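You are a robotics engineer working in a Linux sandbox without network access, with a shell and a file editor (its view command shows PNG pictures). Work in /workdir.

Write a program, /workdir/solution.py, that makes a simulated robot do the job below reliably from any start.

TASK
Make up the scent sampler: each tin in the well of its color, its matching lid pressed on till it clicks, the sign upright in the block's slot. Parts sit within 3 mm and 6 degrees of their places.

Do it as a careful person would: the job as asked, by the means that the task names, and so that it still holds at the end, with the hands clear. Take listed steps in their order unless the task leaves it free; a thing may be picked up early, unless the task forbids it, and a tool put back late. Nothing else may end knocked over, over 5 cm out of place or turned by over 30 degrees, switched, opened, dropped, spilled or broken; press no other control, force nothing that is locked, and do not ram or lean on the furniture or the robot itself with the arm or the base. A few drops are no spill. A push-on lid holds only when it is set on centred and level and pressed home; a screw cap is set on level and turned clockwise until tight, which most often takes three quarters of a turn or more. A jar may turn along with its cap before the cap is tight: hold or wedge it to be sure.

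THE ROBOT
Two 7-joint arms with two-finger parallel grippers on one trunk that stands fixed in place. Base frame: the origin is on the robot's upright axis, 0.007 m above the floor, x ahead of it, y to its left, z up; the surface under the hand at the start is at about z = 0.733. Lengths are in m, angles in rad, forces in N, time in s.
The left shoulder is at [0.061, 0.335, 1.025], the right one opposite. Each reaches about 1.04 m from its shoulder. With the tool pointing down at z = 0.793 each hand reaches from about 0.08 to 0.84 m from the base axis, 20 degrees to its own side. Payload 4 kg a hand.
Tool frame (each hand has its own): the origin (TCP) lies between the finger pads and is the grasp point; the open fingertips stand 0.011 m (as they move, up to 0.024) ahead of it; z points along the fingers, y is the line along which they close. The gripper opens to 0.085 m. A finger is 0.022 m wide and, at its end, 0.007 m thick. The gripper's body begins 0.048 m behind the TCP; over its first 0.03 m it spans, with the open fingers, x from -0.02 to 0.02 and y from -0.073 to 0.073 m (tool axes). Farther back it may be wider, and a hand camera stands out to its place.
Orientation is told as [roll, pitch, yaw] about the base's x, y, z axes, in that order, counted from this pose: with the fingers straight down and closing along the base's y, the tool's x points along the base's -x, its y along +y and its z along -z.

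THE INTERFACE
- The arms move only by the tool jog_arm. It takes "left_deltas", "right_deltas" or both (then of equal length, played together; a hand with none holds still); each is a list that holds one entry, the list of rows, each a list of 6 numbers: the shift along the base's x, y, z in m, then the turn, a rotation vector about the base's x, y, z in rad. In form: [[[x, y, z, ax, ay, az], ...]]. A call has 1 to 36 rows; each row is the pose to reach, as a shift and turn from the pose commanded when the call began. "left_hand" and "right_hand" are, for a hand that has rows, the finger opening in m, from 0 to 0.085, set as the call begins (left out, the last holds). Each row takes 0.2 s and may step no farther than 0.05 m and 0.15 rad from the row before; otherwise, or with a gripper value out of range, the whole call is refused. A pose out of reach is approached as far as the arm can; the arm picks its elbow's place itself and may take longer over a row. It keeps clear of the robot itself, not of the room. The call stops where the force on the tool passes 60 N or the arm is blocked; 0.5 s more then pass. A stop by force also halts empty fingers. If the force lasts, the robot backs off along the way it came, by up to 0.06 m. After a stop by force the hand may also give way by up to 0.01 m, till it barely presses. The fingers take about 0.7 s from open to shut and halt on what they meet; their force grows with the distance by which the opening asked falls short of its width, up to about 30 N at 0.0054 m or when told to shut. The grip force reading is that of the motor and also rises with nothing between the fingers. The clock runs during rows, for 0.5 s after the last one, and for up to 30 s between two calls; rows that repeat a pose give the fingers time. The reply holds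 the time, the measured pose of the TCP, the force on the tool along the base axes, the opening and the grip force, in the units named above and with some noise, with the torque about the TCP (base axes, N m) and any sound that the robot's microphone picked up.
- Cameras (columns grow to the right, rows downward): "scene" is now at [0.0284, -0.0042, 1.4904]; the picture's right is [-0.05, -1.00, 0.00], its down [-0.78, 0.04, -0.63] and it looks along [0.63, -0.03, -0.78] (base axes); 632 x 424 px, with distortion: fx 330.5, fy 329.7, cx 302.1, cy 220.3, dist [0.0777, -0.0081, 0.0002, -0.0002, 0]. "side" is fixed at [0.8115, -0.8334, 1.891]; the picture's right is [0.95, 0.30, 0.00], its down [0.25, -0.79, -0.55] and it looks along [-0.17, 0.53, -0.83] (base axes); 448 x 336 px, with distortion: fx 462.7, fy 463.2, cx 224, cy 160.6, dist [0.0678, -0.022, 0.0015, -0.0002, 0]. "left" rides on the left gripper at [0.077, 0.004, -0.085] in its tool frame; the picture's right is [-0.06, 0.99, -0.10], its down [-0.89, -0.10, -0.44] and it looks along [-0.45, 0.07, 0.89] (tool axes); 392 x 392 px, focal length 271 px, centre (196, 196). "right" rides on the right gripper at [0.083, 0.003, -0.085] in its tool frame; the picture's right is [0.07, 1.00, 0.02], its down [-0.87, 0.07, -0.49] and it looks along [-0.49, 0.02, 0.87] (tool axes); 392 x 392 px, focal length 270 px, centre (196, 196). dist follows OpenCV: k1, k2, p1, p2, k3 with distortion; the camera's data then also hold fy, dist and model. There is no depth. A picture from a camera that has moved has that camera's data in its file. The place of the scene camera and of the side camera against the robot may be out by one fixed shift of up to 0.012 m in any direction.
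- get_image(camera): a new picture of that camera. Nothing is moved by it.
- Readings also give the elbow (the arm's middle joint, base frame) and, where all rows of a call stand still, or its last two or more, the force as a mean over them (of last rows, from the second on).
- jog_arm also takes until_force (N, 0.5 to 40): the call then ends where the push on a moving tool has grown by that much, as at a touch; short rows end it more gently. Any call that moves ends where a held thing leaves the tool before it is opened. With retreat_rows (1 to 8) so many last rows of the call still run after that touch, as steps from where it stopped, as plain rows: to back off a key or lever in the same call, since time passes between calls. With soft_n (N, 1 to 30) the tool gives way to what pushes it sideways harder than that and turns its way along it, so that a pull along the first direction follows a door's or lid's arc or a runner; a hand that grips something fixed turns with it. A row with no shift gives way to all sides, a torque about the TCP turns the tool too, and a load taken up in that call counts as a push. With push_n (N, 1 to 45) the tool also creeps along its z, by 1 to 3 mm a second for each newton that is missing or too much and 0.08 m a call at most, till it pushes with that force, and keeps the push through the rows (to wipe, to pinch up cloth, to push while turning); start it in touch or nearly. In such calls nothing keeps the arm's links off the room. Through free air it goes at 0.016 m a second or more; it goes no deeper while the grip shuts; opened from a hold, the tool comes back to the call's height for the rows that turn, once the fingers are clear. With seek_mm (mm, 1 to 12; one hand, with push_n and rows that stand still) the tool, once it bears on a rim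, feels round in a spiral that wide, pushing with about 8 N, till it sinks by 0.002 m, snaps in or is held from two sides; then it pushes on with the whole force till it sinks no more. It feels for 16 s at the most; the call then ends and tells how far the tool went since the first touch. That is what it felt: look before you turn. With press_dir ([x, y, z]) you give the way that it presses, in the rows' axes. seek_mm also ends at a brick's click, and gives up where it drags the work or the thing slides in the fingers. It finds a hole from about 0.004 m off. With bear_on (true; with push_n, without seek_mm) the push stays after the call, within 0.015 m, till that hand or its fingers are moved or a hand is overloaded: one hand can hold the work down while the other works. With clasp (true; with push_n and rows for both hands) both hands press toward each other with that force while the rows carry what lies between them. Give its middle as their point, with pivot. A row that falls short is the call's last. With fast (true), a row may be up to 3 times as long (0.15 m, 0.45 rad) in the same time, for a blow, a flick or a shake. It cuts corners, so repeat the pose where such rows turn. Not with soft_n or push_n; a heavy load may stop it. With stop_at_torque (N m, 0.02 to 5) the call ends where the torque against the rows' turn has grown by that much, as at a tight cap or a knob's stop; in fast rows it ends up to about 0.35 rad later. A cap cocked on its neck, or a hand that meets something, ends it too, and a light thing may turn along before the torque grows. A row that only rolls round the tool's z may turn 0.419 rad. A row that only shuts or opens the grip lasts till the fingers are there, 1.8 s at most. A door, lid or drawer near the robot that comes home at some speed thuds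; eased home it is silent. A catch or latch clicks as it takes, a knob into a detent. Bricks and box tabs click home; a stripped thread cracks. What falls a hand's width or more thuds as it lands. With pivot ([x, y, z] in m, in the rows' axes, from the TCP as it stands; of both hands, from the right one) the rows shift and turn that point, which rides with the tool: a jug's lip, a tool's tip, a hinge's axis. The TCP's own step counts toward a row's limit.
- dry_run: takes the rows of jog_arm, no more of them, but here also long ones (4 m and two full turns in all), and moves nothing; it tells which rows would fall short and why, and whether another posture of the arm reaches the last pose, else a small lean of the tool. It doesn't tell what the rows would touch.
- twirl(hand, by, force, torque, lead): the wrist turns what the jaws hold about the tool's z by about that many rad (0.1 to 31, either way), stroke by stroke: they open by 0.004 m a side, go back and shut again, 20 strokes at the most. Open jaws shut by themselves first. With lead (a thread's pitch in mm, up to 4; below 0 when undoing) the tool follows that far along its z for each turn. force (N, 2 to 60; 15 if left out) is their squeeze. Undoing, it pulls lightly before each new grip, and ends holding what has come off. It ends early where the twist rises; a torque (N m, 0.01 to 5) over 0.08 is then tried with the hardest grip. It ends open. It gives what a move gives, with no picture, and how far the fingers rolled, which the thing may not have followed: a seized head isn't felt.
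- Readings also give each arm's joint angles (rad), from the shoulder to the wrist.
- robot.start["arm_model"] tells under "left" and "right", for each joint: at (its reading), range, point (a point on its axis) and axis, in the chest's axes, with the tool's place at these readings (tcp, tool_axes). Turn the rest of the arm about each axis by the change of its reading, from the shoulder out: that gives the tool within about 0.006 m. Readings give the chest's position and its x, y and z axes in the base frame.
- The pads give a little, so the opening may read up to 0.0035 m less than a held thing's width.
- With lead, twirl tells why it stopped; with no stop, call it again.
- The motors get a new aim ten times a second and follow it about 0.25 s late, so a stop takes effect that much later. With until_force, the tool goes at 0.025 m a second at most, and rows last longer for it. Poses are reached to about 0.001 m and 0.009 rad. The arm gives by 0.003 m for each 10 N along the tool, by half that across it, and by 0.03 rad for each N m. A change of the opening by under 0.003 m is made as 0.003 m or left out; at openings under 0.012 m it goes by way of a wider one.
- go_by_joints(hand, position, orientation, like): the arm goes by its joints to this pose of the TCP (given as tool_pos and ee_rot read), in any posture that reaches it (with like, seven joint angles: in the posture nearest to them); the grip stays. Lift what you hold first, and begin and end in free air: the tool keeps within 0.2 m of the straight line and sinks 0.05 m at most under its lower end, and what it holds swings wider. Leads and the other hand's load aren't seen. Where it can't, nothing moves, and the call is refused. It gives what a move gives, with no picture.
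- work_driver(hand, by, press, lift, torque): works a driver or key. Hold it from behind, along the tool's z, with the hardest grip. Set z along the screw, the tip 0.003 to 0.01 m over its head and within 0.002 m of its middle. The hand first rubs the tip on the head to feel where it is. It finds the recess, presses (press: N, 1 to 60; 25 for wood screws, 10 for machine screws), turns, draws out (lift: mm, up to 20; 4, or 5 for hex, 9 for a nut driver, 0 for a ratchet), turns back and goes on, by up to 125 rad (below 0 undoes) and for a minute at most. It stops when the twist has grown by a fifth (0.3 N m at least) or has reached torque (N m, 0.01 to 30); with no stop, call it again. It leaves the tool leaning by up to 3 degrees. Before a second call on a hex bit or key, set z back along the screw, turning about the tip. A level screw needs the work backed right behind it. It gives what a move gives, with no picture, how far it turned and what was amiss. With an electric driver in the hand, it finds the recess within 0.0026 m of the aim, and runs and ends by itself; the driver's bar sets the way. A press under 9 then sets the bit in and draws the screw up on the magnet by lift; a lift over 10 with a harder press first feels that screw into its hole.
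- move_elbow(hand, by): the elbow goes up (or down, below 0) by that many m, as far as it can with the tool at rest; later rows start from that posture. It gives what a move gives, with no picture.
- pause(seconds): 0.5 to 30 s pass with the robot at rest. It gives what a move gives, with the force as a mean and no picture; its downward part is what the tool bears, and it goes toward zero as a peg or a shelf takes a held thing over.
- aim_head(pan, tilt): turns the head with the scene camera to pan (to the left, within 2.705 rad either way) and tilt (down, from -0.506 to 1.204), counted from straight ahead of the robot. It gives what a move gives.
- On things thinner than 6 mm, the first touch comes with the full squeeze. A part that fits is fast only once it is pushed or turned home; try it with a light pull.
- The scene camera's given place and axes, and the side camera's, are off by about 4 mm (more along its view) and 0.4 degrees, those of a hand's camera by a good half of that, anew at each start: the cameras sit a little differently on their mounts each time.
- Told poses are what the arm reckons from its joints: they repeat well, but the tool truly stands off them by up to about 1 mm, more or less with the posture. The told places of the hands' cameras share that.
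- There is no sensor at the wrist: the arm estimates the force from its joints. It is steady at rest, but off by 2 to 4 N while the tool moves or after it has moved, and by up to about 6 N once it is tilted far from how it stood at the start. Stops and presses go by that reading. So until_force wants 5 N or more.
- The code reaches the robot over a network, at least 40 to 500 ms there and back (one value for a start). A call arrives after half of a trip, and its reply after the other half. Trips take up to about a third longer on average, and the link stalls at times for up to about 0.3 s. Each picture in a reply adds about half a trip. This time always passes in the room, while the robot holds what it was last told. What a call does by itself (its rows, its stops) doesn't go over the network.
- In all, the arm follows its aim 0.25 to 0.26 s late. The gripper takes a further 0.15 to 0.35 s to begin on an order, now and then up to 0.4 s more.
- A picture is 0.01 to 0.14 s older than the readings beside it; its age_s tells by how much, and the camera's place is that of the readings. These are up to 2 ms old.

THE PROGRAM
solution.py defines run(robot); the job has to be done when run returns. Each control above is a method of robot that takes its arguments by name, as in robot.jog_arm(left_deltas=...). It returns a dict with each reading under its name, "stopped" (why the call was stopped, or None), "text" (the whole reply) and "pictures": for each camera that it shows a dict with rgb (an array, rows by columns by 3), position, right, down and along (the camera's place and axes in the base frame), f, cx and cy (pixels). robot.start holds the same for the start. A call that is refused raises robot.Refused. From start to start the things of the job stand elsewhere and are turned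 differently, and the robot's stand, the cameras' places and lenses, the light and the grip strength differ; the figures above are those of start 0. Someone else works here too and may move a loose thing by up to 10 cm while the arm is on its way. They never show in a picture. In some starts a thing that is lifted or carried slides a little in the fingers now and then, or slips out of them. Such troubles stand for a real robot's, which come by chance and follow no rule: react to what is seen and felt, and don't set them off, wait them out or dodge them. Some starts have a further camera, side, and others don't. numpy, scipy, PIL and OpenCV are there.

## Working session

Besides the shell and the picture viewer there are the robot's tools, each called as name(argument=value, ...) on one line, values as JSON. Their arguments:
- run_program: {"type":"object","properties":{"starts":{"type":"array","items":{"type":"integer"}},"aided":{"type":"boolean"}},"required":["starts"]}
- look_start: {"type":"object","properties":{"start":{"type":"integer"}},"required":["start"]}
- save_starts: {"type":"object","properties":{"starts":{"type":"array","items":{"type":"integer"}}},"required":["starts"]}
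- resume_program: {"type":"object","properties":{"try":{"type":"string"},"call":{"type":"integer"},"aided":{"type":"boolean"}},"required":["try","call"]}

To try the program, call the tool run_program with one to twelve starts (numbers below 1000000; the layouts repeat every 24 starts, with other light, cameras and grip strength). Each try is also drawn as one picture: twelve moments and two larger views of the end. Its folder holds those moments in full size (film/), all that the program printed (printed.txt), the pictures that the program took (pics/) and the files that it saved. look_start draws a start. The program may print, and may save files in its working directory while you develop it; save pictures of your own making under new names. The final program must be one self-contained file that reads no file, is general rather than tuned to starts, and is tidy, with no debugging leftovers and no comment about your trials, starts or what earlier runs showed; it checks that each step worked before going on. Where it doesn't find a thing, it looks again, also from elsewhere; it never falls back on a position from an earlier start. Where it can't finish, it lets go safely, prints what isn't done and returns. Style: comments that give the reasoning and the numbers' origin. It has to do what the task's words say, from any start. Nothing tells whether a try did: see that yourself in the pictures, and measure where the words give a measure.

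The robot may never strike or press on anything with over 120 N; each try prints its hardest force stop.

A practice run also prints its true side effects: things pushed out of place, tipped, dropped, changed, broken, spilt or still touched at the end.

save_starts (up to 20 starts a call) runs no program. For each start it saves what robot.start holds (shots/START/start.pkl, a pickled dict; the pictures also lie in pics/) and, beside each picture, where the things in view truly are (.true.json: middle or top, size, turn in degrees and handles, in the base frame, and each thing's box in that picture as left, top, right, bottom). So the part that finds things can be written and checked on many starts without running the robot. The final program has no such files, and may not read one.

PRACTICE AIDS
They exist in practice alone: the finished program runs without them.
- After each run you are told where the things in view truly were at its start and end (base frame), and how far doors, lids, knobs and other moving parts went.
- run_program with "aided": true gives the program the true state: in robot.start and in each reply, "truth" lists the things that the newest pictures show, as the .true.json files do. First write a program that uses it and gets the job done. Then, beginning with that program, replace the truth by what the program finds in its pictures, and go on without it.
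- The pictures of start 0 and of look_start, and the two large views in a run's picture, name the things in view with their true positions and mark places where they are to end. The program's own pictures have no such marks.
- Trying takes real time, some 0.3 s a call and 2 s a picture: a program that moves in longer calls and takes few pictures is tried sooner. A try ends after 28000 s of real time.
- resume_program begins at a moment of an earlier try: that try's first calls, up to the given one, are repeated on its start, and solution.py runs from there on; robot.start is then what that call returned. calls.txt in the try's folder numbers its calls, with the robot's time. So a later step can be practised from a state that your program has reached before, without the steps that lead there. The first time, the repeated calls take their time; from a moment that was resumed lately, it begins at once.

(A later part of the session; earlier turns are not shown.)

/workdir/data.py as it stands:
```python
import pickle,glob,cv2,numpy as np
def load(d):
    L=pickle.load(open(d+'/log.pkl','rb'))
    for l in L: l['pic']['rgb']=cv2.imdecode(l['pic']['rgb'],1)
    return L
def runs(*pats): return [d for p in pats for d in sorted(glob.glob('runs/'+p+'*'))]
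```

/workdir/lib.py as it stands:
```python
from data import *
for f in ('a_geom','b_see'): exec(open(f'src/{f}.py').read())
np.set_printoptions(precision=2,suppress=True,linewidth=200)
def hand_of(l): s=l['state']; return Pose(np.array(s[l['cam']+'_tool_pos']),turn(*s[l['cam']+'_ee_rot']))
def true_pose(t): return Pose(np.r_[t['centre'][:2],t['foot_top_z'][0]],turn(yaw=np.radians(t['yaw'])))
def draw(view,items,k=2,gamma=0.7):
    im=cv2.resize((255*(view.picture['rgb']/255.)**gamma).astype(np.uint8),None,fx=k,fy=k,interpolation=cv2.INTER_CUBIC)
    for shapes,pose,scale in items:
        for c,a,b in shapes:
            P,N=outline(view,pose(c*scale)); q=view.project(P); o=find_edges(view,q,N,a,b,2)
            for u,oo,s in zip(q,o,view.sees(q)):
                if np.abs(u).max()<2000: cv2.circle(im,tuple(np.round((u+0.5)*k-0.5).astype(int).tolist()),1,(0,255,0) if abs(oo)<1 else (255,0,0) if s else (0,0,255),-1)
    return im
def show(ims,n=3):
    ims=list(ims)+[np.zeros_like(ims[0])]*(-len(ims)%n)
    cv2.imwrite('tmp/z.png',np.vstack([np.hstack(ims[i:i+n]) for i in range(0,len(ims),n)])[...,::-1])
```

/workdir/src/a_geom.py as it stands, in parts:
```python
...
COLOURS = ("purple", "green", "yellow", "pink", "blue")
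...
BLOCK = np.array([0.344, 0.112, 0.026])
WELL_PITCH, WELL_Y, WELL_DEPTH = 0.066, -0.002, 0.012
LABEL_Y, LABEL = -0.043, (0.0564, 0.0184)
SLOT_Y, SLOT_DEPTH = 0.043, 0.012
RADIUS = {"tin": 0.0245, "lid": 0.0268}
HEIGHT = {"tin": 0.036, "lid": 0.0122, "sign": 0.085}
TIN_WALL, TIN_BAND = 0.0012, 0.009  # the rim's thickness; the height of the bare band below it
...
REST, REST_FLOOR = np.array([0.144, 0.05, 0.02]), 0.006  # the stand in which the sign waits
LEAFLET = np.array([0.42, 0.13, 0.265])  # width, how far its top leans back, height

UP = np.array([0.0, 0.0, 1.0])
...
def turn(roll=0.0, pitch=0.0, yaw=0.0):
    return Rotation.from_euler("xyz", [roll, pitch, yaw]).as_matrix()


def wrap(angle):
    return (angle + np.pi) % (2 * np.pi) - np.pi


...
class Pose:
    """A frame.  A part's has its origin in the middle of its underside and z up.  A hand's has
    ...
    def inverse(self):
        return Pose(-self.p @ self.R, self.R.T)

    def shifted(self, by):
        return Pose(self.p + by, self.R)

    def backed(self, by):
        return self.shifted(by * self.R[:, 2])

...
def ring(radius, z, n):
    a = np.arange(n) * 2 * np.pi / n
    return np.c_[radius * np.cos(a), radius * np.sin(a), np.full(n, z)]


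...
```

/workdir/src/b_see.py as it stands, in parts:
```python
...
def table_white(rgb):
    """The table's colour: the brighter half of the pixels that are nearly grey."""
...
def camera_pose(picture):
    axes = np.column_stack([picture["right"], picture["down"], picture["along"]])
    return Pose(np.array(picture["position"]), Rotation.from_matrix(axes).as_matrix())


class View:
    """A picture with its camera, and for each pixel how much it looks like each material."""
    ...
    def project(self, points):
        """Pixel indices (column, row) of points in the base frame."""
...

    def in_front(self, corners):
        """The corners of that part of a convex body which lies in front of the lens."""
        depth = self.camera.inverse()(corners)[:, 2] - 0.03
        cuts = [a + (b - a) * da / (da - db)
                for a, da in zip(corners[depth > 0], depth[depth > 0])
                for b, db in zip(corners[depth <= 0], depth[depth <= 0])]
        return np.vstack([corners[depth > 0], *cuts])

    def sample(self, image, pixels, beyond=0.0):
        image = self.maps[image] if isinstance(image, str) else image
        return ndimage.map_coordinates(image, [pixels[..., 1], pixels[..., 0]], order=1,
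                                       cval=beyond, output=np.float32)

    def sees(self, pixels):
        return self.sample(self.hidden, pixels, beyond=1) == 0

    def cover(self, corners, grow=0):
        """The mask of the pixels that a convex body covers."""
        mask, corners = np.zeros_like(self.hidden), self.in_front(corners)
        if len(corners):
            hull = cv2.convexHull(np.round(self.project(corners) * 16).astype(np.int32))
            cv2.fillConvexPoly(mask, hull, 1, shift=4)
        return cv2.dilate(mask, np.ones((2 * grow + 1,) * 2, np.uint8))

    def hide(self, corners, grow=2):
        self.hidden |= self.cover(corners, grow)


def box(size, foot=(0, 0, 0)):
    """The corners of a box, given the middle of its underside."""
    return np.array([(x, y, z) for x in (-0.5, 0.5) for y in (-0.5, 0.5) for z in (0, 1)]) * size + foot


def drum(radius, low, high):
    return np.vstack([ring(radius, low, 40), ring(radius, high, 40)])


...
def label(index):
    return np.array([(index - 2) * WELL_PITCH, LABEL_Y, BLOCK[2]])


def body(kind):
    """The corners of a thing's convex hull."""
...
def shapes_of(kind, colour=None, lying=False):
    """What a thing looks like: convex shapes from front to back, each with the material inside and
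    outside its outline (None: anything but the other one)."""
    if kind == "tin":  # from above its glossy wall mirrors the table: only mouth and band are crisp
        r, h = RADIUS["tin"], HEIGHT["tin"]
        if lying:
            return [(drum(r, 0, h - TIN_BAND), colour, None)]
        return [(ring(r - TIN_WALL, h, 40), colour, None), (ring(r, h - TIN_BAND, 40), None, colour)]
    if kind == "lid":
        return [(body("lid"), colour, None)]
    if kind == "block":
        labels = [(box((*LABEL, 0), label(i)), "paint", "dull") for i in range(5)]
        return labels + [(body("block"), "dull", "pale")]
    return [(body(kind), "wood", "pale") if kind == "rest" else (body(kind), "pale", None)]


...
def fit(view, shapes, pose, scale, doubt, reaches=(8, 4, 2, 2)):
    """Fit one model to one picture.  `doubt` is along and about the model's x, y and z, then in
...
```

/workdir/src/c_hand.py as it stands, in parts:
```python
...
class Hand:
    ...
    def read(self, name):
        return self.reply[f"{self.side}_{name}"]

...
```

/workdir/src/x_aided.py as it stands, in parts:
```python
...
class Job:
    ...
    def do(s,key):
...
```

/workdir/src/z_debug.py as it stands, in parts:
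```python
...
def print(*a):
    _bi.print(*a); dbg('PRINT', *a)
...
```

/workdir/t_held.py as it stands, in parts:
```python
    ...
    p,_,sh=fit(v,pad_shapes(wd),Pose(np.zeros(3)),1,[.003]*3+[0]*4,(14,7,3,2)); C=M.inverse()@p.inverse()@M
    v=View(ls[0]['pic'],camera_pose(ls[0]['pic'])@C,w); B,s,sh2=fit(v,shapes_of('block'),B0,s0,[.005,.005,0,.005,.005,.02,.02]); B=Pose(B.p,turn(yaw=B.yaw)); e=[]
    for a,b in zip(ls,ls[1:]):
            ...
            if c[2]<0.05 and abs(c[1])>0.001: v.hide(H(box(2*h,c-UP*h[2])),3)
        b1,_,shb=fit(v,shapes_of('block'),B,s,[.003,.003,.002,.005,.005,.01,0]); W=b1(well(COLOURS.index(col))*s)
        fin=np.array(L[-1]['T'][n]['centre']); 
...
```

View /workdir/tmp/z.png

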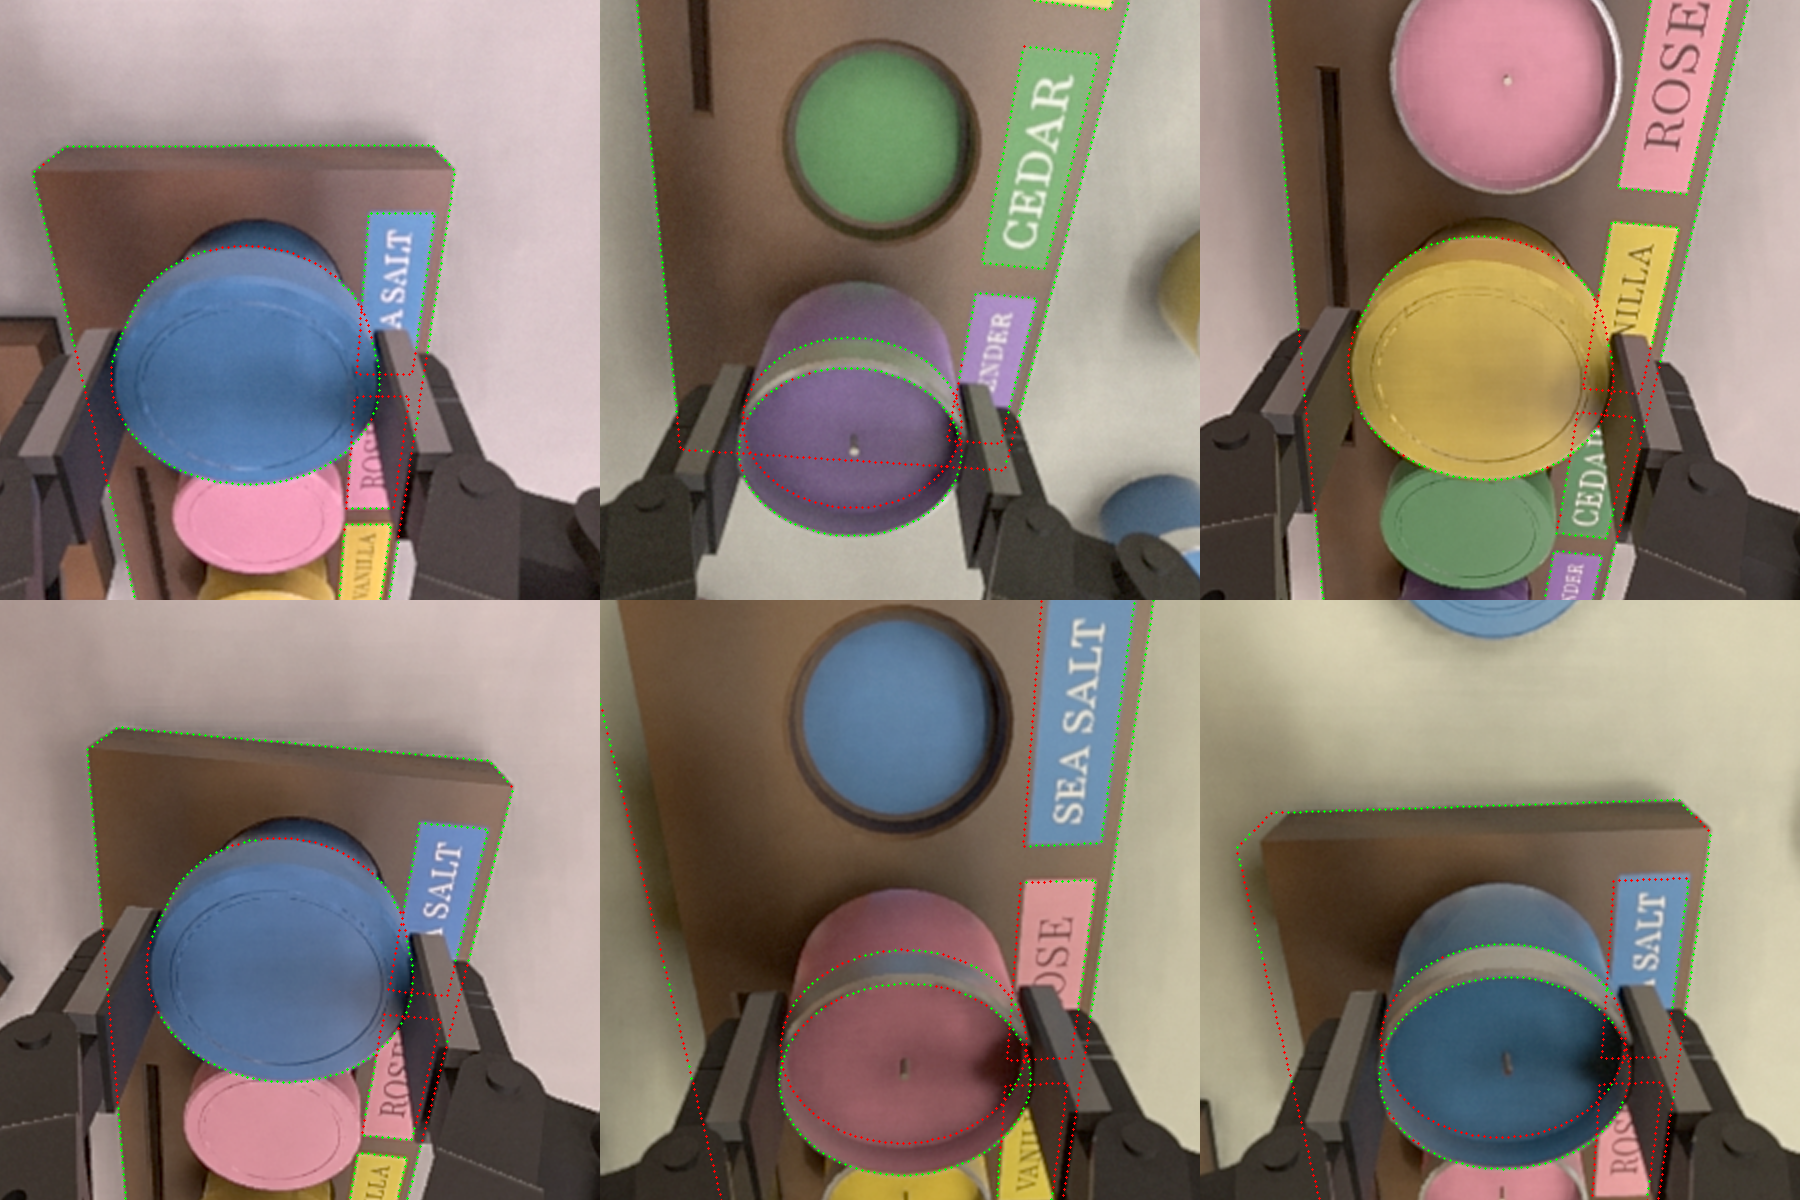

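```bash
cd /workdir; python3 - <<'E'
s=open('src/b_see.py').read()
a=s.index('    if kind == "block":\n        labels'); b=s.index('    return [(body(kind), "wood"')
s=s[:a]+'''    if kind == "block":  # its labels; the outer edges would be confused with their shadows
        return [(box((*LABEL, 0), label(i)), "paint", "dull") for i in range(5)]
'''+s[b:]
open('src/b_see.py','w').write(s)
E
sed -i 's/\[.005,.005,0,.005,.005,.02,.02\]/[.005,.005,0,0,.005,.02,.02]/; s/\[.003,.003,.002,.005,.005,.01,0\]/[.003,.003,.001,0,0,.01,0]/' t_held.py; python3 t_held.py
```

```text
tin 85
[[-0.9  -1.68 -0.94 -1.53 -1.5  -2.15 -1.52 -0.58 -1.23 -1.43 -0.37 -1.21 -1.29 -0.41 -0.68  0.72  0.54]
 [-0.37 -1.05 -0.28 -1.1  -0.89 -1.08 -1.07 -0.15 -0.59 -0.76  0.08 -0.72 -0.64 -0.26  0.02  0.77  0.86]
 [ 0.16 -0.36  0.21 -0.36 -0.19 -0.1  -0.44  0.36  0.17 -0.26  0.54 -0.23 -0.15 -0.15  0.51  0.82  0.97]
 [ 0.79  0.27  0.8   0.16  0.59  0.57  0.59  1.1   0.89  0.11  1.12  0.24  0.39 -0.01  0.89  0.86  0.99]
 [ 1.26  0.73  1.27  0.59  1.23  1.13  1.46  1.53  1.51  0.37  1.78  0.62  1.04  0.09  1.33  0.89  1.  ]]
lid 83
[[-1.99 -1.74 -0.48 -1.47 -1.53 -1.83 -1.58 -0.47 -1.35 -0.87 -1.43 -0.91 -0.57 -0.31 -0.24  0.51  0.57]
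 [-1.42 -0.87  0.02 -1.04 -0.95 -1.08 -0.98 -0.1  -0.44 -0.61 -1.02 -0.65 -0.23 -0.22 -0.03  0.58  0.91]
 [-1.01 -0.28  0.5  -0.38 -0.14 -0.14 -0.49  0.43  0.09 -0.11 -0.52 -0.25  0.27 -0.1   0.09  0.65  0.97]
 [-0.54  0.28  0.93  0.16  0.44  0.61  0.34  1.09  0.94  0.19  0.05  0.33  0.74  0.01  0.21  0.7   0.99]
 [-0.19  0.91  1.5   0.72  1.28  1.33  1.35  1.48  1.46  0.46  0.7   0.66  1.25  0.12  0.37  0.79  1.  ]]
[[ 99.39  99.63 100.   100.4  100.5 ]
 [ 68.27  92.35 100.   100.   100.  ]]
```

```bash
cd /workdir; sed -i 's/LABEL_Y, LABEL = -0.043,/LABEL_Y, LABEL = -0.0432,/' src/a_geom.py; grep -A24 "HELD near ('lid', 'blue')" runs/008_start4/trace.txt | grep -v PIC| cut -c1-210 | head -18; echo; grep -B1 -A6 "HELD near ('tin', 'purple')" runs/008_start11/trace.txt | grep -v PIC| cut -c1-210; python3 - <<'E'
from data import *
L=load('runs/008_start4')
for i in (68,69,70,76,len(L)-1): print(i,L[i]['tag'][:14],[(L[i]['T'][k]['centre'],L[i]['T'][k]['tilt'],k in L[i]['fresh']) for k in('blue tin lid','blue tin candle')])
import pickle
S=pickle.load(open('shots/0/start.pkl','rb')); m=S['arm_model']['left']; print({k:np.round(v,3).tolist() for k,v in m.items() if k in('range','point','tcp')})
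E
```

```text
HELD near ('lid', 'blue') [0.0005, 0.0002, -0.0145] tilt 0 hand 0.4011 0.0548
  #288 r 385.2 17 {'until_force': 10} [0.5812, -0.2286, 0.8072] [-0.007, 0.0, 1.291] F [0.8, 0.1, 1.2] w 0.0548 40.0 j [0.6, 1.5, -1.6] stopped in row 16 (right hand): touch
SEAT ('lid', 'blue') [0.6511, -0.1468, 0.5188]
  #289 r 387.8 10 {'until_force': 18} [0.5819, -0.2284, 0.8063] [-0.011, -0.004, 1.29] F [-2.1, -0.6, 15.4] w 0.0548 40.5 j [0.6, 1.5, -1.6]
PRESS18 ('lid', 'blue') [1.3511, 0.0532, -0.3812] []
  #290 r 389.5 1 {'right_hand': 0.0712} [0.5817, -0.2283, 0.8065] [-0.011, -0.004, 1.29] F [0.9, 0.9, -0.1] w 0.0716 0.0 j [0.6, 1.5, -1.6]
  #291 r 390.5 2  [0.5811, -0.2285, 0.8513] [-0.003, -0.002, 1.291] F [1.1, 1.1, -1.5] w 0.0716 0.0 j [0.6, 1.5, -1.7]
  #293 r 392.1 1 {'right_hand': 0.0} [0.5812, -0.2286, 0.8518] [-0.002, -0.002, 1.291] F [1.2, 0.8, -1.2] w 0.0 32.2 j [0.6, 1.5, -1.7]
  #294 r 392.9 1  [0.5816, -0.2283, 0.8263] [-0.002, -0.002, 1.29] F [1.4, 0.5, 0.9] w 0.0 31.2 j [0.6, 1.5, -1.6]
  #295 r 396.5 26 {'until_force': 15} [0.5816, -0.2285, 0.8232] [-0.007, -0.004, 1.292] F [0.0, -0.4, 1.6] w 0.0 31.2 j [0.6, 1.5, -1.6] stopped in row 15 (right hand): touch
TIP 15 [0.9488, -0.4036, 1.2551] []
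  #296 r 399.9 22 {'until_force': 20} [0.5823, -0.2284, 0.8232] [-0.009, 0.002, 1.289] F [0.8, 0.7, 3.3] w 0.0 31.3 j [0.6, 1.5, -1.6] heard: snap stopped in row 14 (right hand): touch
TIP 20 [1.6488, -0.3036, 1.2551] ['heard: snap']
  #297 r 400.8 1  [0.5813, -0.2287, 0.8506] [-0.009, 0.002, 1.291] F [1.8, 0.7, 1.1] w 0.0 31.1 j [0.6, 1.5, -1.7]
  #298 r 402.3 1 {'right_hand': 0.07} [0.5814, -0.2287, 0.8508] [-0.007, 0.002, 1.289] F [1.8, 0.7, 1.1] w 0.0704 0.1 j [0.6, 1.5, -1.7]
DONE ('lid', 'blue') [1.3488, 0.0964, 0.2197] 0
SIGN right 0.0 0.1745
  #300 r 403.4 1  [0.5813, -0.2292, 0.893] [-0.006, 0.0, 1.29] F [1.0, 0.2, 0.2] w 0.0704 0.0 j [0.6, 1.4, -1.7]

HELD near ('tin', 'purple') [0.0005, -0.0008, -0.0218] tilt 0 hand 0.0 0.0456
  #39 l 70.5 17 {'until_force': 10} [0.6187, -0.1135, 0.8027] [-0.002, 0.0, 1.627] F [-0.9, 1.5, -0.1] w 0.0456 32.4 j [-0.1, 0.4, 0.8] stopped in row 13 (left hand): touch
SEAT ('tin', 'purple') [-0.3852, 1.3093, 6.3178]
  #40 l 71.9 1 {'left_hand': 0.0615} [0.6192, -0.1137, 0.8031] [-0.002, 0.0, 1.627] F [0.7, -0.1, 0.1] w 0.0611 0.0 j [-0.1, 0.4, 0.8]
  #41 l 72.7 1  [0.6186, -0.1142, 0.8415] [-0.002, 0.0, 1.627] F [0.0, -0.9, -0.4] w 0.0611 0.0 j [-0.1, 0.3, 0.8]
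DONE ('tin', 'purple') [-0.0603, 1.3354, 0.0171] 0
68 pic<inhand<do< [([0.581, -0.228, 0.808], 0, True), ([0.581, -0.229, 0.777], 0, True)]
69 pic<do<go<run [([0.582, -0.228, 0.793], 0, True), ([0.582, -0.228, 0.776], 0, True)]
70 pic<do<go<run [([0.582, -0.228, 0.793], 0, True), ([0.582, -0.228, 0.776], 0, True)]
76 pic<inhand<sig [([0.582, -0.228, 0.793], 0, True), ([0.582, -0.228, 0.776], 0, True)]
80 pic<go<run<run [([0.582, -0.228, 0.793], 0, True), ([0.582, -0.228, 0.776], 0, True)]
{'range': [[-3.054, 3.054], [-2.199, 2.199], [-3.054, 3.054], [0.035, 2.531], [-3.054, 3.054], [-2.042, 2.042], [-3.054, 3.054]], 'point': [[0.06, 0.33, -0.128], [0.061, 0.335, 0.0], [0.184, 0.313, 0.17], [0.301, 0.28, 0.341], [0.457, 0.146, 0.302], [0.538, 0.081, 0.281], [0.537, 0.081, 0.113]], 'tcp': [0.537, 0.081, -0.029]}
```

```bash
cd /workdir; cat > t_leaf.py <<'E'
from lib import *
ims=[]
for d in runs('006','007','008'):
    L=load(d); l=L[0]; T=l['T']; s=T['sampler block']['size'][0]/0.344; v=View(l['pic'],camera_pose(l['pic']),table_white(l['pic']['rgb']))
    t=L[-1]['T'].get('leaflet'); B0=true_pose(T['sampler block'])
    B,_,sh=fit(v,shapes_of('block'),B0,s,[.01,.01,0,0,0,.02,0],(4,3,2)); v.camera=B0@B.inverse()@v.camera
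    if not t: continue
    print(d[5:],t['centre'],np.array(t['size'])/s*100,t['yaw'],round(sh,2),(B.p-B0.p)*1e3)
    P=true_pose(t)@Pose(np.array([0,-t['size'][1]/2,0])); S=true_pose(T['sampler sign'])
    im=draw(v,[(shapes_of('leaflet'),P,s),(shapes_of('sign'),S,s),(shapes_of('rest'),S.shifted(-UP*0.006),s),(shapes_of('block'),B0,s)],2); q=v.project(P.p).astype(int); q[1]=max(q[1],125)
    ims.append(im[(q[1]-125)*2:(q[1]+75)*2,(q[0]-90)*2:(q[0]+120)*2])
show(ims[:8],4)
E
python3 t_leaf.py
```

```text
006_start1 [0.947, -0.026, 0.875] [42.06 19.29 26.55] -94.0 0.72 [ 9.3  -1.67  0.  ]
006_start8 [0.984, 0.114, 0.882] [41.95 19.21 26.47] -83.0 0.71 [-13.1    1.38   0.  ]
007_start13 [0.939, -0.137, 0.877] [42.07 19.27 26.53] -89.0 0.78 [ 4.71 -5.38  0.  ]
007_start18 [0.963, 0.037, 0.868] [41.97 19.26 26.54] -92.0 0.73 [-8.81 -8.62  0.  ]
007_start2 [0.906, -0.104, 0.874] [42.01 19.27 26.5 ] -89.0 0.85 [-1.91 -6.15  0.  ]
007_start20 [0.92, -0.196, 0.883] [42.   19.29 26.51] -94.0 0.78 [-3.73 10.72  0.  ]
007_start21 [0.949, 0.096, 0.87] [42.02 19.26 26.57] -94.0 0.76 [ 7. -9.  0.]
007_start3 [0.98, -0.019, 0.889] [42.02 19.25 26.49] -95.0 0.75 [-7.14 -3.57  0.  ]
007_start7 [0.988, 0.02, 0.881] [42.   19.29 26.52] -89.0 0.72 [-5.3  -3.52  0.  ]
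008_start10 [0.952, 0.248, 0.889] [42.   19.29 26.51] -85.0 0.79 [-2.74 -0.16  0.  ]
008_start11 [0.944, -0.058, 0.866] [41.92 19.24 26.55] -96.0 0.71 [-2.22 -5.25  0.  ]
008_start12 [0.941, -0.005, 0.87] [42.08 19.24 26.53] -87.0 0.78 [-0.85 -7.7   0.  ]
008_start14 [1.005, 0.147, 0.878] [42.03 19.32 26.58] -96.0 0.78 [-3.98  1.76  0.  ]
008_start15 [0.958, 0.028, 0.885] [42.04 19.31 26.56] -87.0 0.78 [-10.2    4.32   0.  ]
008_start16 [0.951, 0.086, 0.872] [42.01 19.28 26.48] -82.0 0.81 [14.72 -0.58  0.  ]
008_start4 [0.928, 0.041, 0.879] [42.09 19.32 26.51] -91.0 0.73 [  9.07 -11.73   0.  ]
008_start5 [0.98, 0.041, 0.874] [41.98 19.24 26.52] -75.0 0.72 [-17.53   5.72   0.  ]
008_start6 [0.958, -0.016, 0.878] [41.98 19.24 26.53] -92.0 0.82 [-4.16 -9.25  0.  ]
008_start9 [0.965, 0.018, 0.886] [41.96 19.28 26.56] -93.0 0.78 [-20.26   0.24   0.  ]
```

View /workdir/tmp/z.png

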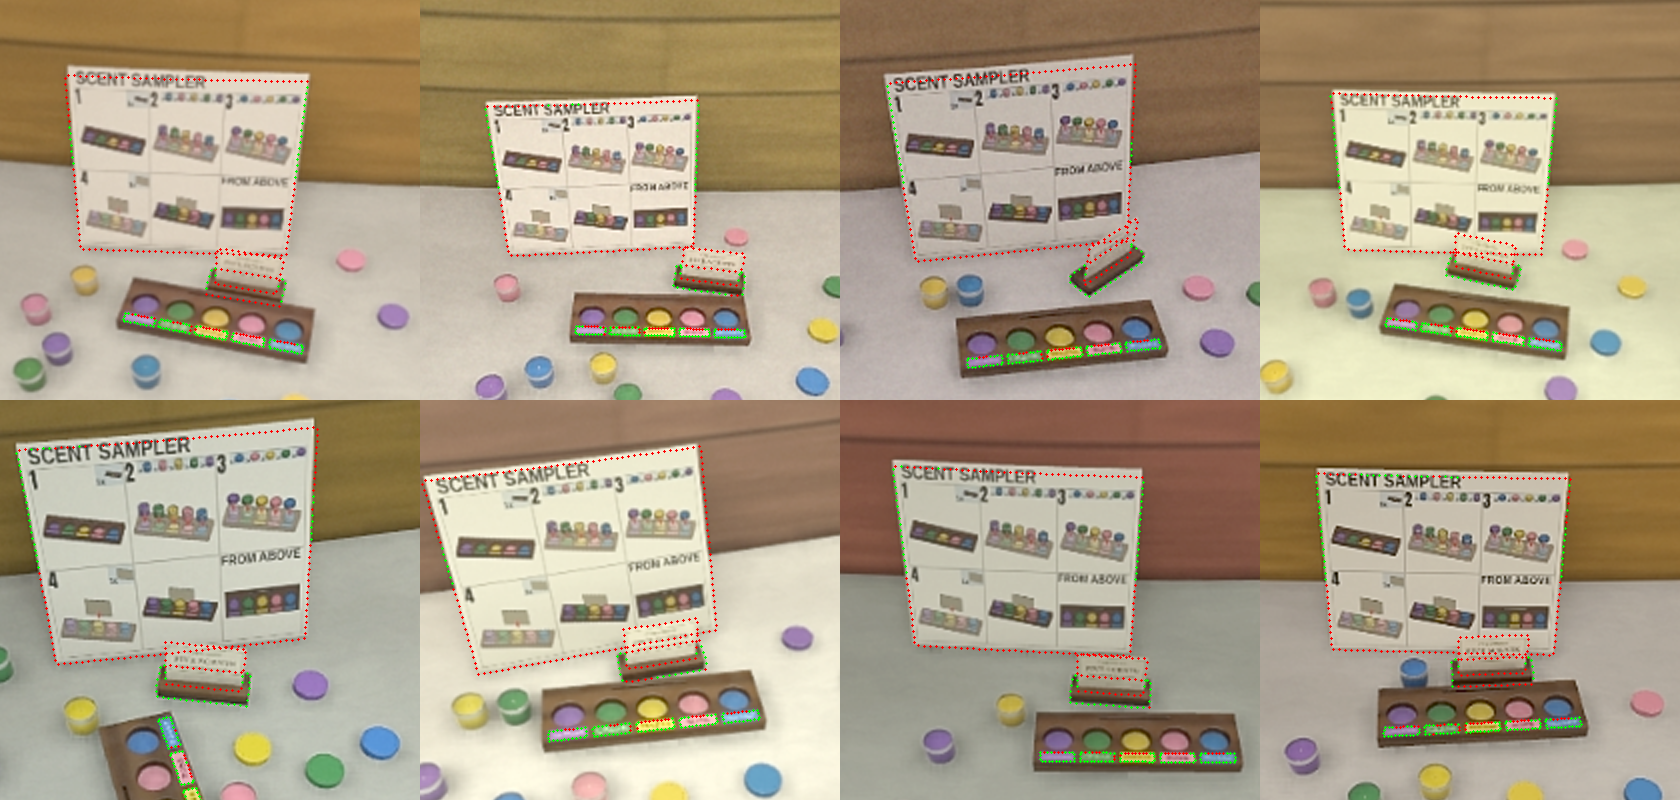

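```bash
cd /workdir; sed -i 's/np.array(\[0.42, 0.13, 0.265\])/np.array([0.42, 0.151, 0.265])/' src/a_geom.py; cat > src/b_find.py <<'E'


# ----------------------------------------------------------------------------------- finding

def lattice(xs, ys, zs):
    return np.stack(np.meshgrid(xs, ys, zs), -1).reshape(-1, 3)


def around(point, reach, step):
    offsets = np.arange(-reach, reach + 1e-6, step)
    return point + lattice(offsets, offsets, 0)


def probes_of(kind):
    """Groups of points on and beside a big thing, each with a material that must (True) or must
    not (False) show there.  They keep some 5 mm off the edges, so that a coarse search will do."""
    if kind == "block":
        xs, top = np.arange(-2, 3) * WELL_PITCH, BLOCK[2]
        return [(lattice(np.r_[xs - 0.015, xs + 0.015], LABEL_Y, top), "paint", True),
                (lattice(np.linspace(-0.16, 0.16, 8), (0.036, 0.049), top), "wood", True),
                (lattice(xs, WELL_Y, top - 0.005), "paint", True),
                (lattice(np.arange(-2.5, 3) * WELL_PITCH, (-0.024, 0.02), top), "dull", True),
                (lattice(xs, (-0.085, 0.07), top), "pale", True),
                (lattice((-0.19, 0.19), (-0.03, 0, 0.03), top), "pale", True)]
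    if kind == "leaflet":  # its upper edges stand out against the room, and it has printed pictures
        xs, up = np.linspace(-0.47, 0.47, 8), np.array([0.75, 0.85, 0.95])
        groups = [(lattice(xs, 1.04, 0), "pale", False), (lattice(xs, 0.96, 0), "pale", True),
                  (lattice((-0.53, 0.53), up, 0), "pale", False),
                  (lattice((-0.48, 0.48), up, 0), "pale", True),
                  (lattice(xs, (0.05, 0.5), 0), "pale", True),
                  (lattice((-0.36, -0.27, -0.05, 0.05, 0.27, 0.36), (0.2, 0.63), 0), "pale", False)]
        return [(LEAFLET * points[:, [0, 1, 1]], *looks) for points, *looks in groups]
    xs, top = np.linspace(-0.064, 0.064, 7), REST[2]  # the rest, seen from its -y side or from above
    return [(lattice(xs, -0.016, top), "wood", True), (lattice(xs, -0.022, top - 0.006), "wood", True),
            (lattice((-0.066, 0.066), (-0.01, 0.01), top), "wood", True),
            (lattice((-0.084, 0.084), (-0.016, 0, 0.016), top / 2), "wood", False),
            (lattice(xs, -0.034, 0), "wood", False), (lattice(xs, 0.036, top), "pale", True),
            (lattice(0.8 * xs, 0, (0.045, 0.075)), "pale", True)]


def likeness(view, probes, places, yaw, scale):
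    """From 0 to 1, how well the picture agrees with a thing standing at each of these places."""
    total, alive = np.zeros(len(places)), np.arange(len(places))
    for n, (points, material, wanted) in enumerate(probes, 1):
        pixels = view.project(places[alive, None] + scale * points @ turn(yaw=yaw).T)
        agrees = np.abs(view.sample(material, pixels) - (not wanted))
        total[alive] += np.where(view.sees(pixels), agrees, 0.5).mean(1)
        alive = alive[total[alive] > 0.5 * n]
    return total / len(probes)


def search(view, kind, places, scales):
    """The likeliest pose of a big thing, first coarsely and then finely, with its scale and score."""
    probes = probes_of(kind)

    def ranked(places, yaws):
        scores = [(likeness(view, probes, places, yaw, s), yaw, s) for yaw in yaws for s in scales]
        return sorted(((Pose(places[score.argmax()], turn(yaw=yaw)), s, score.max())
                       for score, yaw, s in scores), key=lambda found: -found[2])

    return max((ranked(around(pose.p, 0.015, 0.003), pose.yaw + np.radians(np.arange(-6, 7, 2)))[0]
                for pose, _, _ in ranked(places, np.radians(np.arange(0, 360, 8)))[:4]),
               key=lambda found: found[2])


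def blobs(view, colour, gap):
    """Masks of the patches of one colour; patches less than `gap` pixels apart count as one."""
    mask = ((view.maps[colour] > 0.5) & (view.hidden == 0)).astype(np.uint8)
    mask = cv2.morphologyEx(mask, cv2.MORPH_OPEN, np.ones((3, 3), np.uint8))
    count, labels = cv2.connectedComponents(cv2.dilate(mask, np.ones((gap, gap), np.uint8)))
    return [blob for blob in ((labels == i) & (mask > 0) for i in range(1, count))
            if blob.sum() > 2 * gap ** 2]


def painted(view, kind, pose, scale):
    """The mask of the pixels at which a tin or lid would show its colour."""
    if kind == "lid":
        return view.cover(pose(scale * body("lid"))) > 0
    r, h = scale * RADIUS["tin"], scale * HEIGHT["tin"]
    mask = view.cover(pose(drum(r, 0, h - TIN_BAND))) > 0
    if pose.inverse()(view.camera.p)[2] > h:
        mask &= view.cover(pose(drum(r, h - TIN_BAND, h))) == 0
        mask |= view.cover(pose(ring(r - TIN_WALL, h, 40))) > 0
    return mask


def overlap(a, b):
    return (a & b).sum() / max((a | b).sum(), 1)


def pose_at(view, blob, kind, R, floor, scale):
    """Where a tin or lid that is turned by R and rests at height `floor` would show as this blob."""
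    r, h, upright = scale * RADIUS[kind], scale * HEIGHT[kind], R[2, 2]
    middle = floor + h / 2 * abs(upright) + r * np.sqrt(max(1 - upright ** 2, 0))
    return Pose(view.point_at(np.argwhere(blob).mean(0)[::-1], middle), R).backed(-h / 2)
E
python3 - <<'E'
s=open('src/b_see.py').read()
s=s.replace('''    def in_front(self''','''    def point_at(self, pixel, height):
        """The point at a given height that shows at a pixel."""
        lens = self.picture
        matrix = np.array([[lens["f"], 0, lens["cx"] - 0.5],
                           [0, lens.get("fy", lens["f"]), lens["cy"] - 0.5], [0, 0, 1]])
        xy = cv2.undistortPoints(np.array([[pixel]], float), matrix, np.array(lens.get("dist", [0.0] * 5)))
        ray = self.camera.R @ np.r_[xy.ravel(), 1]
        return self.camera.p + ray * (height - self.camera.p[2]) / min(ray[2], -0.01)

    def in_front(self''')
open('src/b_see.py','w').write(s)
E
sed -i "s/('a_geom','b_see')/('a_geom','b_see','b_find')/" lib.py
cat > t_survey.py <<'E'
from lib import *
import time
TOP=lattice(np.arange(0.25,1.05,0.012),np.arange(-0.7,0.7,0.012),0)
for d in runs('006','007','008'):
    L=load(d); l=L[0]; T=l['T']; s0=T['sampler block']['size'][0]/0.344; v=View(l['pic'],camera_pose(l['pic']),table_white(l['pic']['rgb'])); B0=true_pose(T['sampler block']); t0=time.time()
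    B,s,sc=search(v,'block',TOP+UP*0.738,(0.94,1,1.06)); B,s,sh=fit(v,shapes_of('block'),B,s,[.01,.01,0,0,0,.03,.03],(4,3,2))
    o=f'{d[5:]:12} blk {sc:.2f} {sh:.2f} {(B.p-B0.p)[:2]*1e3//1} {np.degrees(wrap(B.yaw-B0.yaw)):.1f} {s/s0:.3f}'
    B,_,sh=fit(v,shapes_of('block'),Pose(v.point_at(v.project(B(label(2)*s)),B0.p[2]+BLOCK[2]*s0),B0.R)@Pose(-label(2)*s0),s0,[.01,.01,0,0,0,0,0],(4,3,2)); v.camera=v.camera.shifted(B0.p-B.p); z=B0.p[2]; s=s0
    t=L[-1]['T']['leaflet']; P0=true_pose(t)@Pose(np.array([0,-t['size'][1]/2,0]))
    P,_,sc=search(v,'leaflet',TOP+UP*z,(s,)); P,_,sh=fit(v,shapes_of('leaflet'),P,s,[.02,.02,0,0,0,.1,0],(5,3,2)); o+=f' leaf {sc:.2f} {(P.p-P0.p)[:2]*1e3//1} {np.degrees(wrap(P.yaw-P0.yaw)):.0f}'
    v.hide(P(body('leaflet')*s*[1,.93,.93]+LEAFLET*[0,.07,.07]),0); v.hide(B0(body('block')*s),0)
    S0=true_pose(T['sampler sign']); S,_,sc=search(v,'rest',TOP+UP*z,(s,)); o+=f' rest {sc:.2f} {(S.p-S0.p)[:2]*1e3//1} {np.degrees(wrap(2*(S.yaw-S0.yaw))/2):.0f}'
    v.hide(S(body('rest')*s),0); m=[]; e=[]; third=0; low=1
    for c in COLOURS:
        C=[]
        for b in blobs(v,c,5):
            ps={k:pose_at(v,b,k,np.eye(3),z,s) for k in RADIUS}
            if v.sample('pale',v.project(ps['lid'](ring(0.06,0,16)))).mean()<0.3: continue
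            C.append((ps,{k:overlap(b,painted(v,k,ps[k],s)&(v.hidden==0)) for k in RADIUS}))
        tp,lp=[true_pose(T[f'{c} tin {n}']).p for n in('candle','lid')]
        a=min(C,key=lambda x:np.linalg.norm(x[0]['tin'].p-tp)); b=min(C,key=lambda x:np.linalg.norm(x[0]['lid'].p-lp))
        m.append(a[1]['tin']+b[1]['lid']-a[1]['lid']-b[1]['tin']); e+=[np.linalg.norm(a[0]['tin'].p-tp),np.linalg.norm(b[0]['lid'].p-lp)]; low=min(low,a[1]['tin'],b[1]['lid'])
        third=max([third]+[max(x[1].values()) for x in C if x is not a and x is not b])
    print(o,f'| margin {min(m):.2f} low {low:.2f} third {third:.2f} err {max(e)*1e3:.0f} t {time.time()-t0:.1f}')
E
python3 t_survey.py
```

```text
006_start1   blk 0.96 0.74 [12. -3.] 0.1 1.009 leaf 0.95 [ 7. -2.] -1 rest 0.93 [ 3. -1.] 3 | margin 0.10 low 0.58 third 0.42 err 8 t 3.0
006_start8   blk 0.99 0.74 [-9.  1.] -0.3 1.001 leaf 0.95 [-3. -2.] -0 rest 0.97 [ 6. -1.] -2 | margin 0.04 low 0.60 third 0.32 err 7 t 3.0
007_start13  blk 1.00 0.78 [10. -7.] -0.3 1.016 leaf 0.96 [8. 1.] 0 rest 0.97 [ 1. -2.] -7 | margin 0.13 low 0.65 third 0.34 err 6 t 3.2
007_start18  blk 1.00 0.73 [-14.  -9.] -0.4 0.989 leaf 0.94 [-5. -2.] -0 rest 0.98 [-3. -3.] 5 | margin 0.13 low 0.42 third 0.26 err 12 t 3.0
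007_start2   blk 1.00 0.86 [-5. -7.] 0.2 0.990 leaf 0.97 [-1. -1.] 1 rest 1.00 [-4. -1.] -1 | margin 0.19 low 0.73 third 0.37 err 4 t 3.3
007_start20  blk 0.98 0.77 [-1.  9.] -0.2 0.991 leaf 0.95 [-9. -2.] -0 rest 0.91 [-9.  3.] -1 | margin 0.12 low 0.65 third 0.46 err 7 t 3.5
007_start21  blk 1.00 0.75 [ 12. -11.] -0.6 1.013 leaf 0.96 [ 3. -3.] 0 rest 1.00 [ 2. -2.] 4 | margin 0.17 low 0.66 third 0.32 err 5 t 2.9
007_start3   blk 0.97 0.76 [ 2. -5.] -0.4 1.012 leaf 0.97 [-1.  0.] -0 rest 0.91 [-2. -1.] 0 | margin 0.14 low 0.64 third 0.14 err 7 t 3.0
007_start7   blk 0.96 0.70 [-6. -4.] 0.7 0.989 leaf 0.97 [-11.  -2.] 0 rest 0.89 [-3.  4.] 1 | margin 0.03 low 0.55 third 0.00 err 7 t 3.0
008_start10  blk 0.99 0.79 [6. 0.] 0.1 1.020 leaf 0.95 [6. 1.] 1 rest 0.96 [8. 0.] 1 | margin 0.15 low 0.69 third 0.51 err 5 t 3.3
008_start11  blk 1.00 0.72 [ 1. -7.] 0.3 1.010 leaf 0.94 [5. 1.] 0 rest 0.99 [2. 0.] -7 | margin 0.09 low 0.66 third 0.00 err 4 t 3.1
008_start12  blk 1.00 0.78 [-5. -8.] 0.4 0.997 leaf 0.97 [1. 0.] 1 rest 0.99 [1. 0.] -5 | margin 0.20 low 0.68 third 0.23 err 4 t 3.4
008_start14  blk 1.00 0.78 [-5.  1.] -0.4 1.005 leaf 0.97 [ 4. -4.] 0 rest 0.99 [-7. -2.] 3 | margin 0.12 low 0.53 third 0.00 err 7 t 3.5
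008_start15  blk 1.00 0.78 [-1.  2.] -0.4 1.010 leaf 0.97 [-5.  0.] -0 rest 1.00 [-2.  0.] -6 | margin 0.21 low 0.70 third 0.33 err 4 t 3.5
008_start16  blk 1.00 0.78 [21. -1.] -0.1 1.020 leaf 0.97 [13. -2.] 1 rest 0.99 [10. -4.] 0 | margin 0.19 low 0.70 third 0.66 err 6 t 3.2
008_start4   blk 0.99 0.75 [ 14. -13.] -0.1 1.015 leaf 0.96 [ 8. -1.] 0 rest 1.00 [-1. -3.] 1 | margin 0.08 low 0.73 third 0.46 err 5 t 3.3
008_start5   blk 1.00 0.72 [-16.   5.] -0.1 0.999 leaf 0.96 [-10.  -1.] 0 rest 1.00 [-8.  0.] -1 | margin 0.10 low 0.67 third 0.52 err 5 t 3.4
008_start6   blk 1.00 0.84 [ -2. -10.] -0.1 1.000 leaf 0.96 [-3. -2.] 0 rest 0.99 [1. 0.] -8 | margin 0.14 low 0.51 third 0.52 err 9 t 3.3
008_start9   blk 1.00 0.78 [-14.   0.] 0.2 1.001 leaf 0.96 [-16.  -6.] 0 rest 0.97 [-5.  1.] -6 | margin 0.16 low 0.68 third 0.22 err 6 t 3.1
```

```bash
cd /workdir; cat > t_blob.py <<'E'
from lib import *
ims=[]
def crop(v,b,c,txt):
    q=np.argwhere(b).mean(0).astype(int); a=np.pad((np.clip(v.rgb,0,1)*255).astype(np.uint8),((20,20),(20,20),(0,0)))[q[0]:q[0]+40,q[1]:q[1]+40]; m=np.pad(np.dstack([v.maps[c],b,v.hidden])*255,((20,20),(20,20),(0,0))).astype(np.uint8)[q[0]:q[0]+40,q[1]:q[1]+40]
    im=cv2.resize(np.hstack([a,m]),None,fx=4,fy=4,interpolation=0); cv2.putText(im,txt,(2,12),0,0.45,(0,0,0)); ims.append(im)
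for d in runs('006','007','008'):
    L=load(d); l=L[0]; T=l['T']; s=s0=T['sampler block']['size'][0]/0.344; v=View(l['pic'],camera_pose(l['pic']),table_white(l['pic']['rgb'])); B0=true_pose(T['sampler block'])
    B,_,sh=fit(v,shapes_of('block'),B0,s0,[.01,.01,0,0,0,0,0],(4,3,2)); v.camera=v.camera.shifted(B0.p-B.p); z=B0.p[2]
    t=L[-1]['T']['leaflet']; P=true_pose(t)@Pose(np.array([0,-t['size'][1]/2,0]))
    v.hide(P(body('leaflet')*s*[1,.93,.93]+LEAFLET*[0,.07,.07]),0); v.hide(B0(body('block')*s),0); v.hide(true_pose(T['sampler sign']).shifted(-UP*.006)(body('rest')*s),0)
    for c in COLOURS:
        C=[]
        for b in blobs(v,c,5):
            ps={k:pose_at(v,b,k,np.eye(3),z,s) for k in RADIUS}
            if v.sample('pale',v.project(ps['lid'](ring(0.06,0,16)))).mean()<0.3: continue
            C.append((ps,{k:overlap(b,painted(v,k,ps[k],s)&(v.hidden==0)) for k in RADIUS},b))
        tp,lp=[true_pose(T[f'{c} tin {n}']).p for n in('candle','lid')]
        a=min(C,key=lambda x:np.linalg.norm(x[0]['tin'].p-tp)); b=min(C,key=lambda x:np.linalg.norm(x[0]['lid'].p-lp))
        for x in C:
            if (x is a and x[1]['tin']<x[1]['lid']+0.03) or (x is b and x[1]['lid']<max(0.6,x[1]['tin']+0.03)) or (x is not a and x is not b and max(x[1].values())>0.4):
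                crop(v,x[2],c,f"{d[14:]} {'tin' if x is a else 'lid' if x is b else 'x'} {x[1]['tin']:.2f} {x[1]['lid']:.2f}")
print(len(ims)); show(ims[:35],5)
E
python3 t_blob.py
```

```text
98
```

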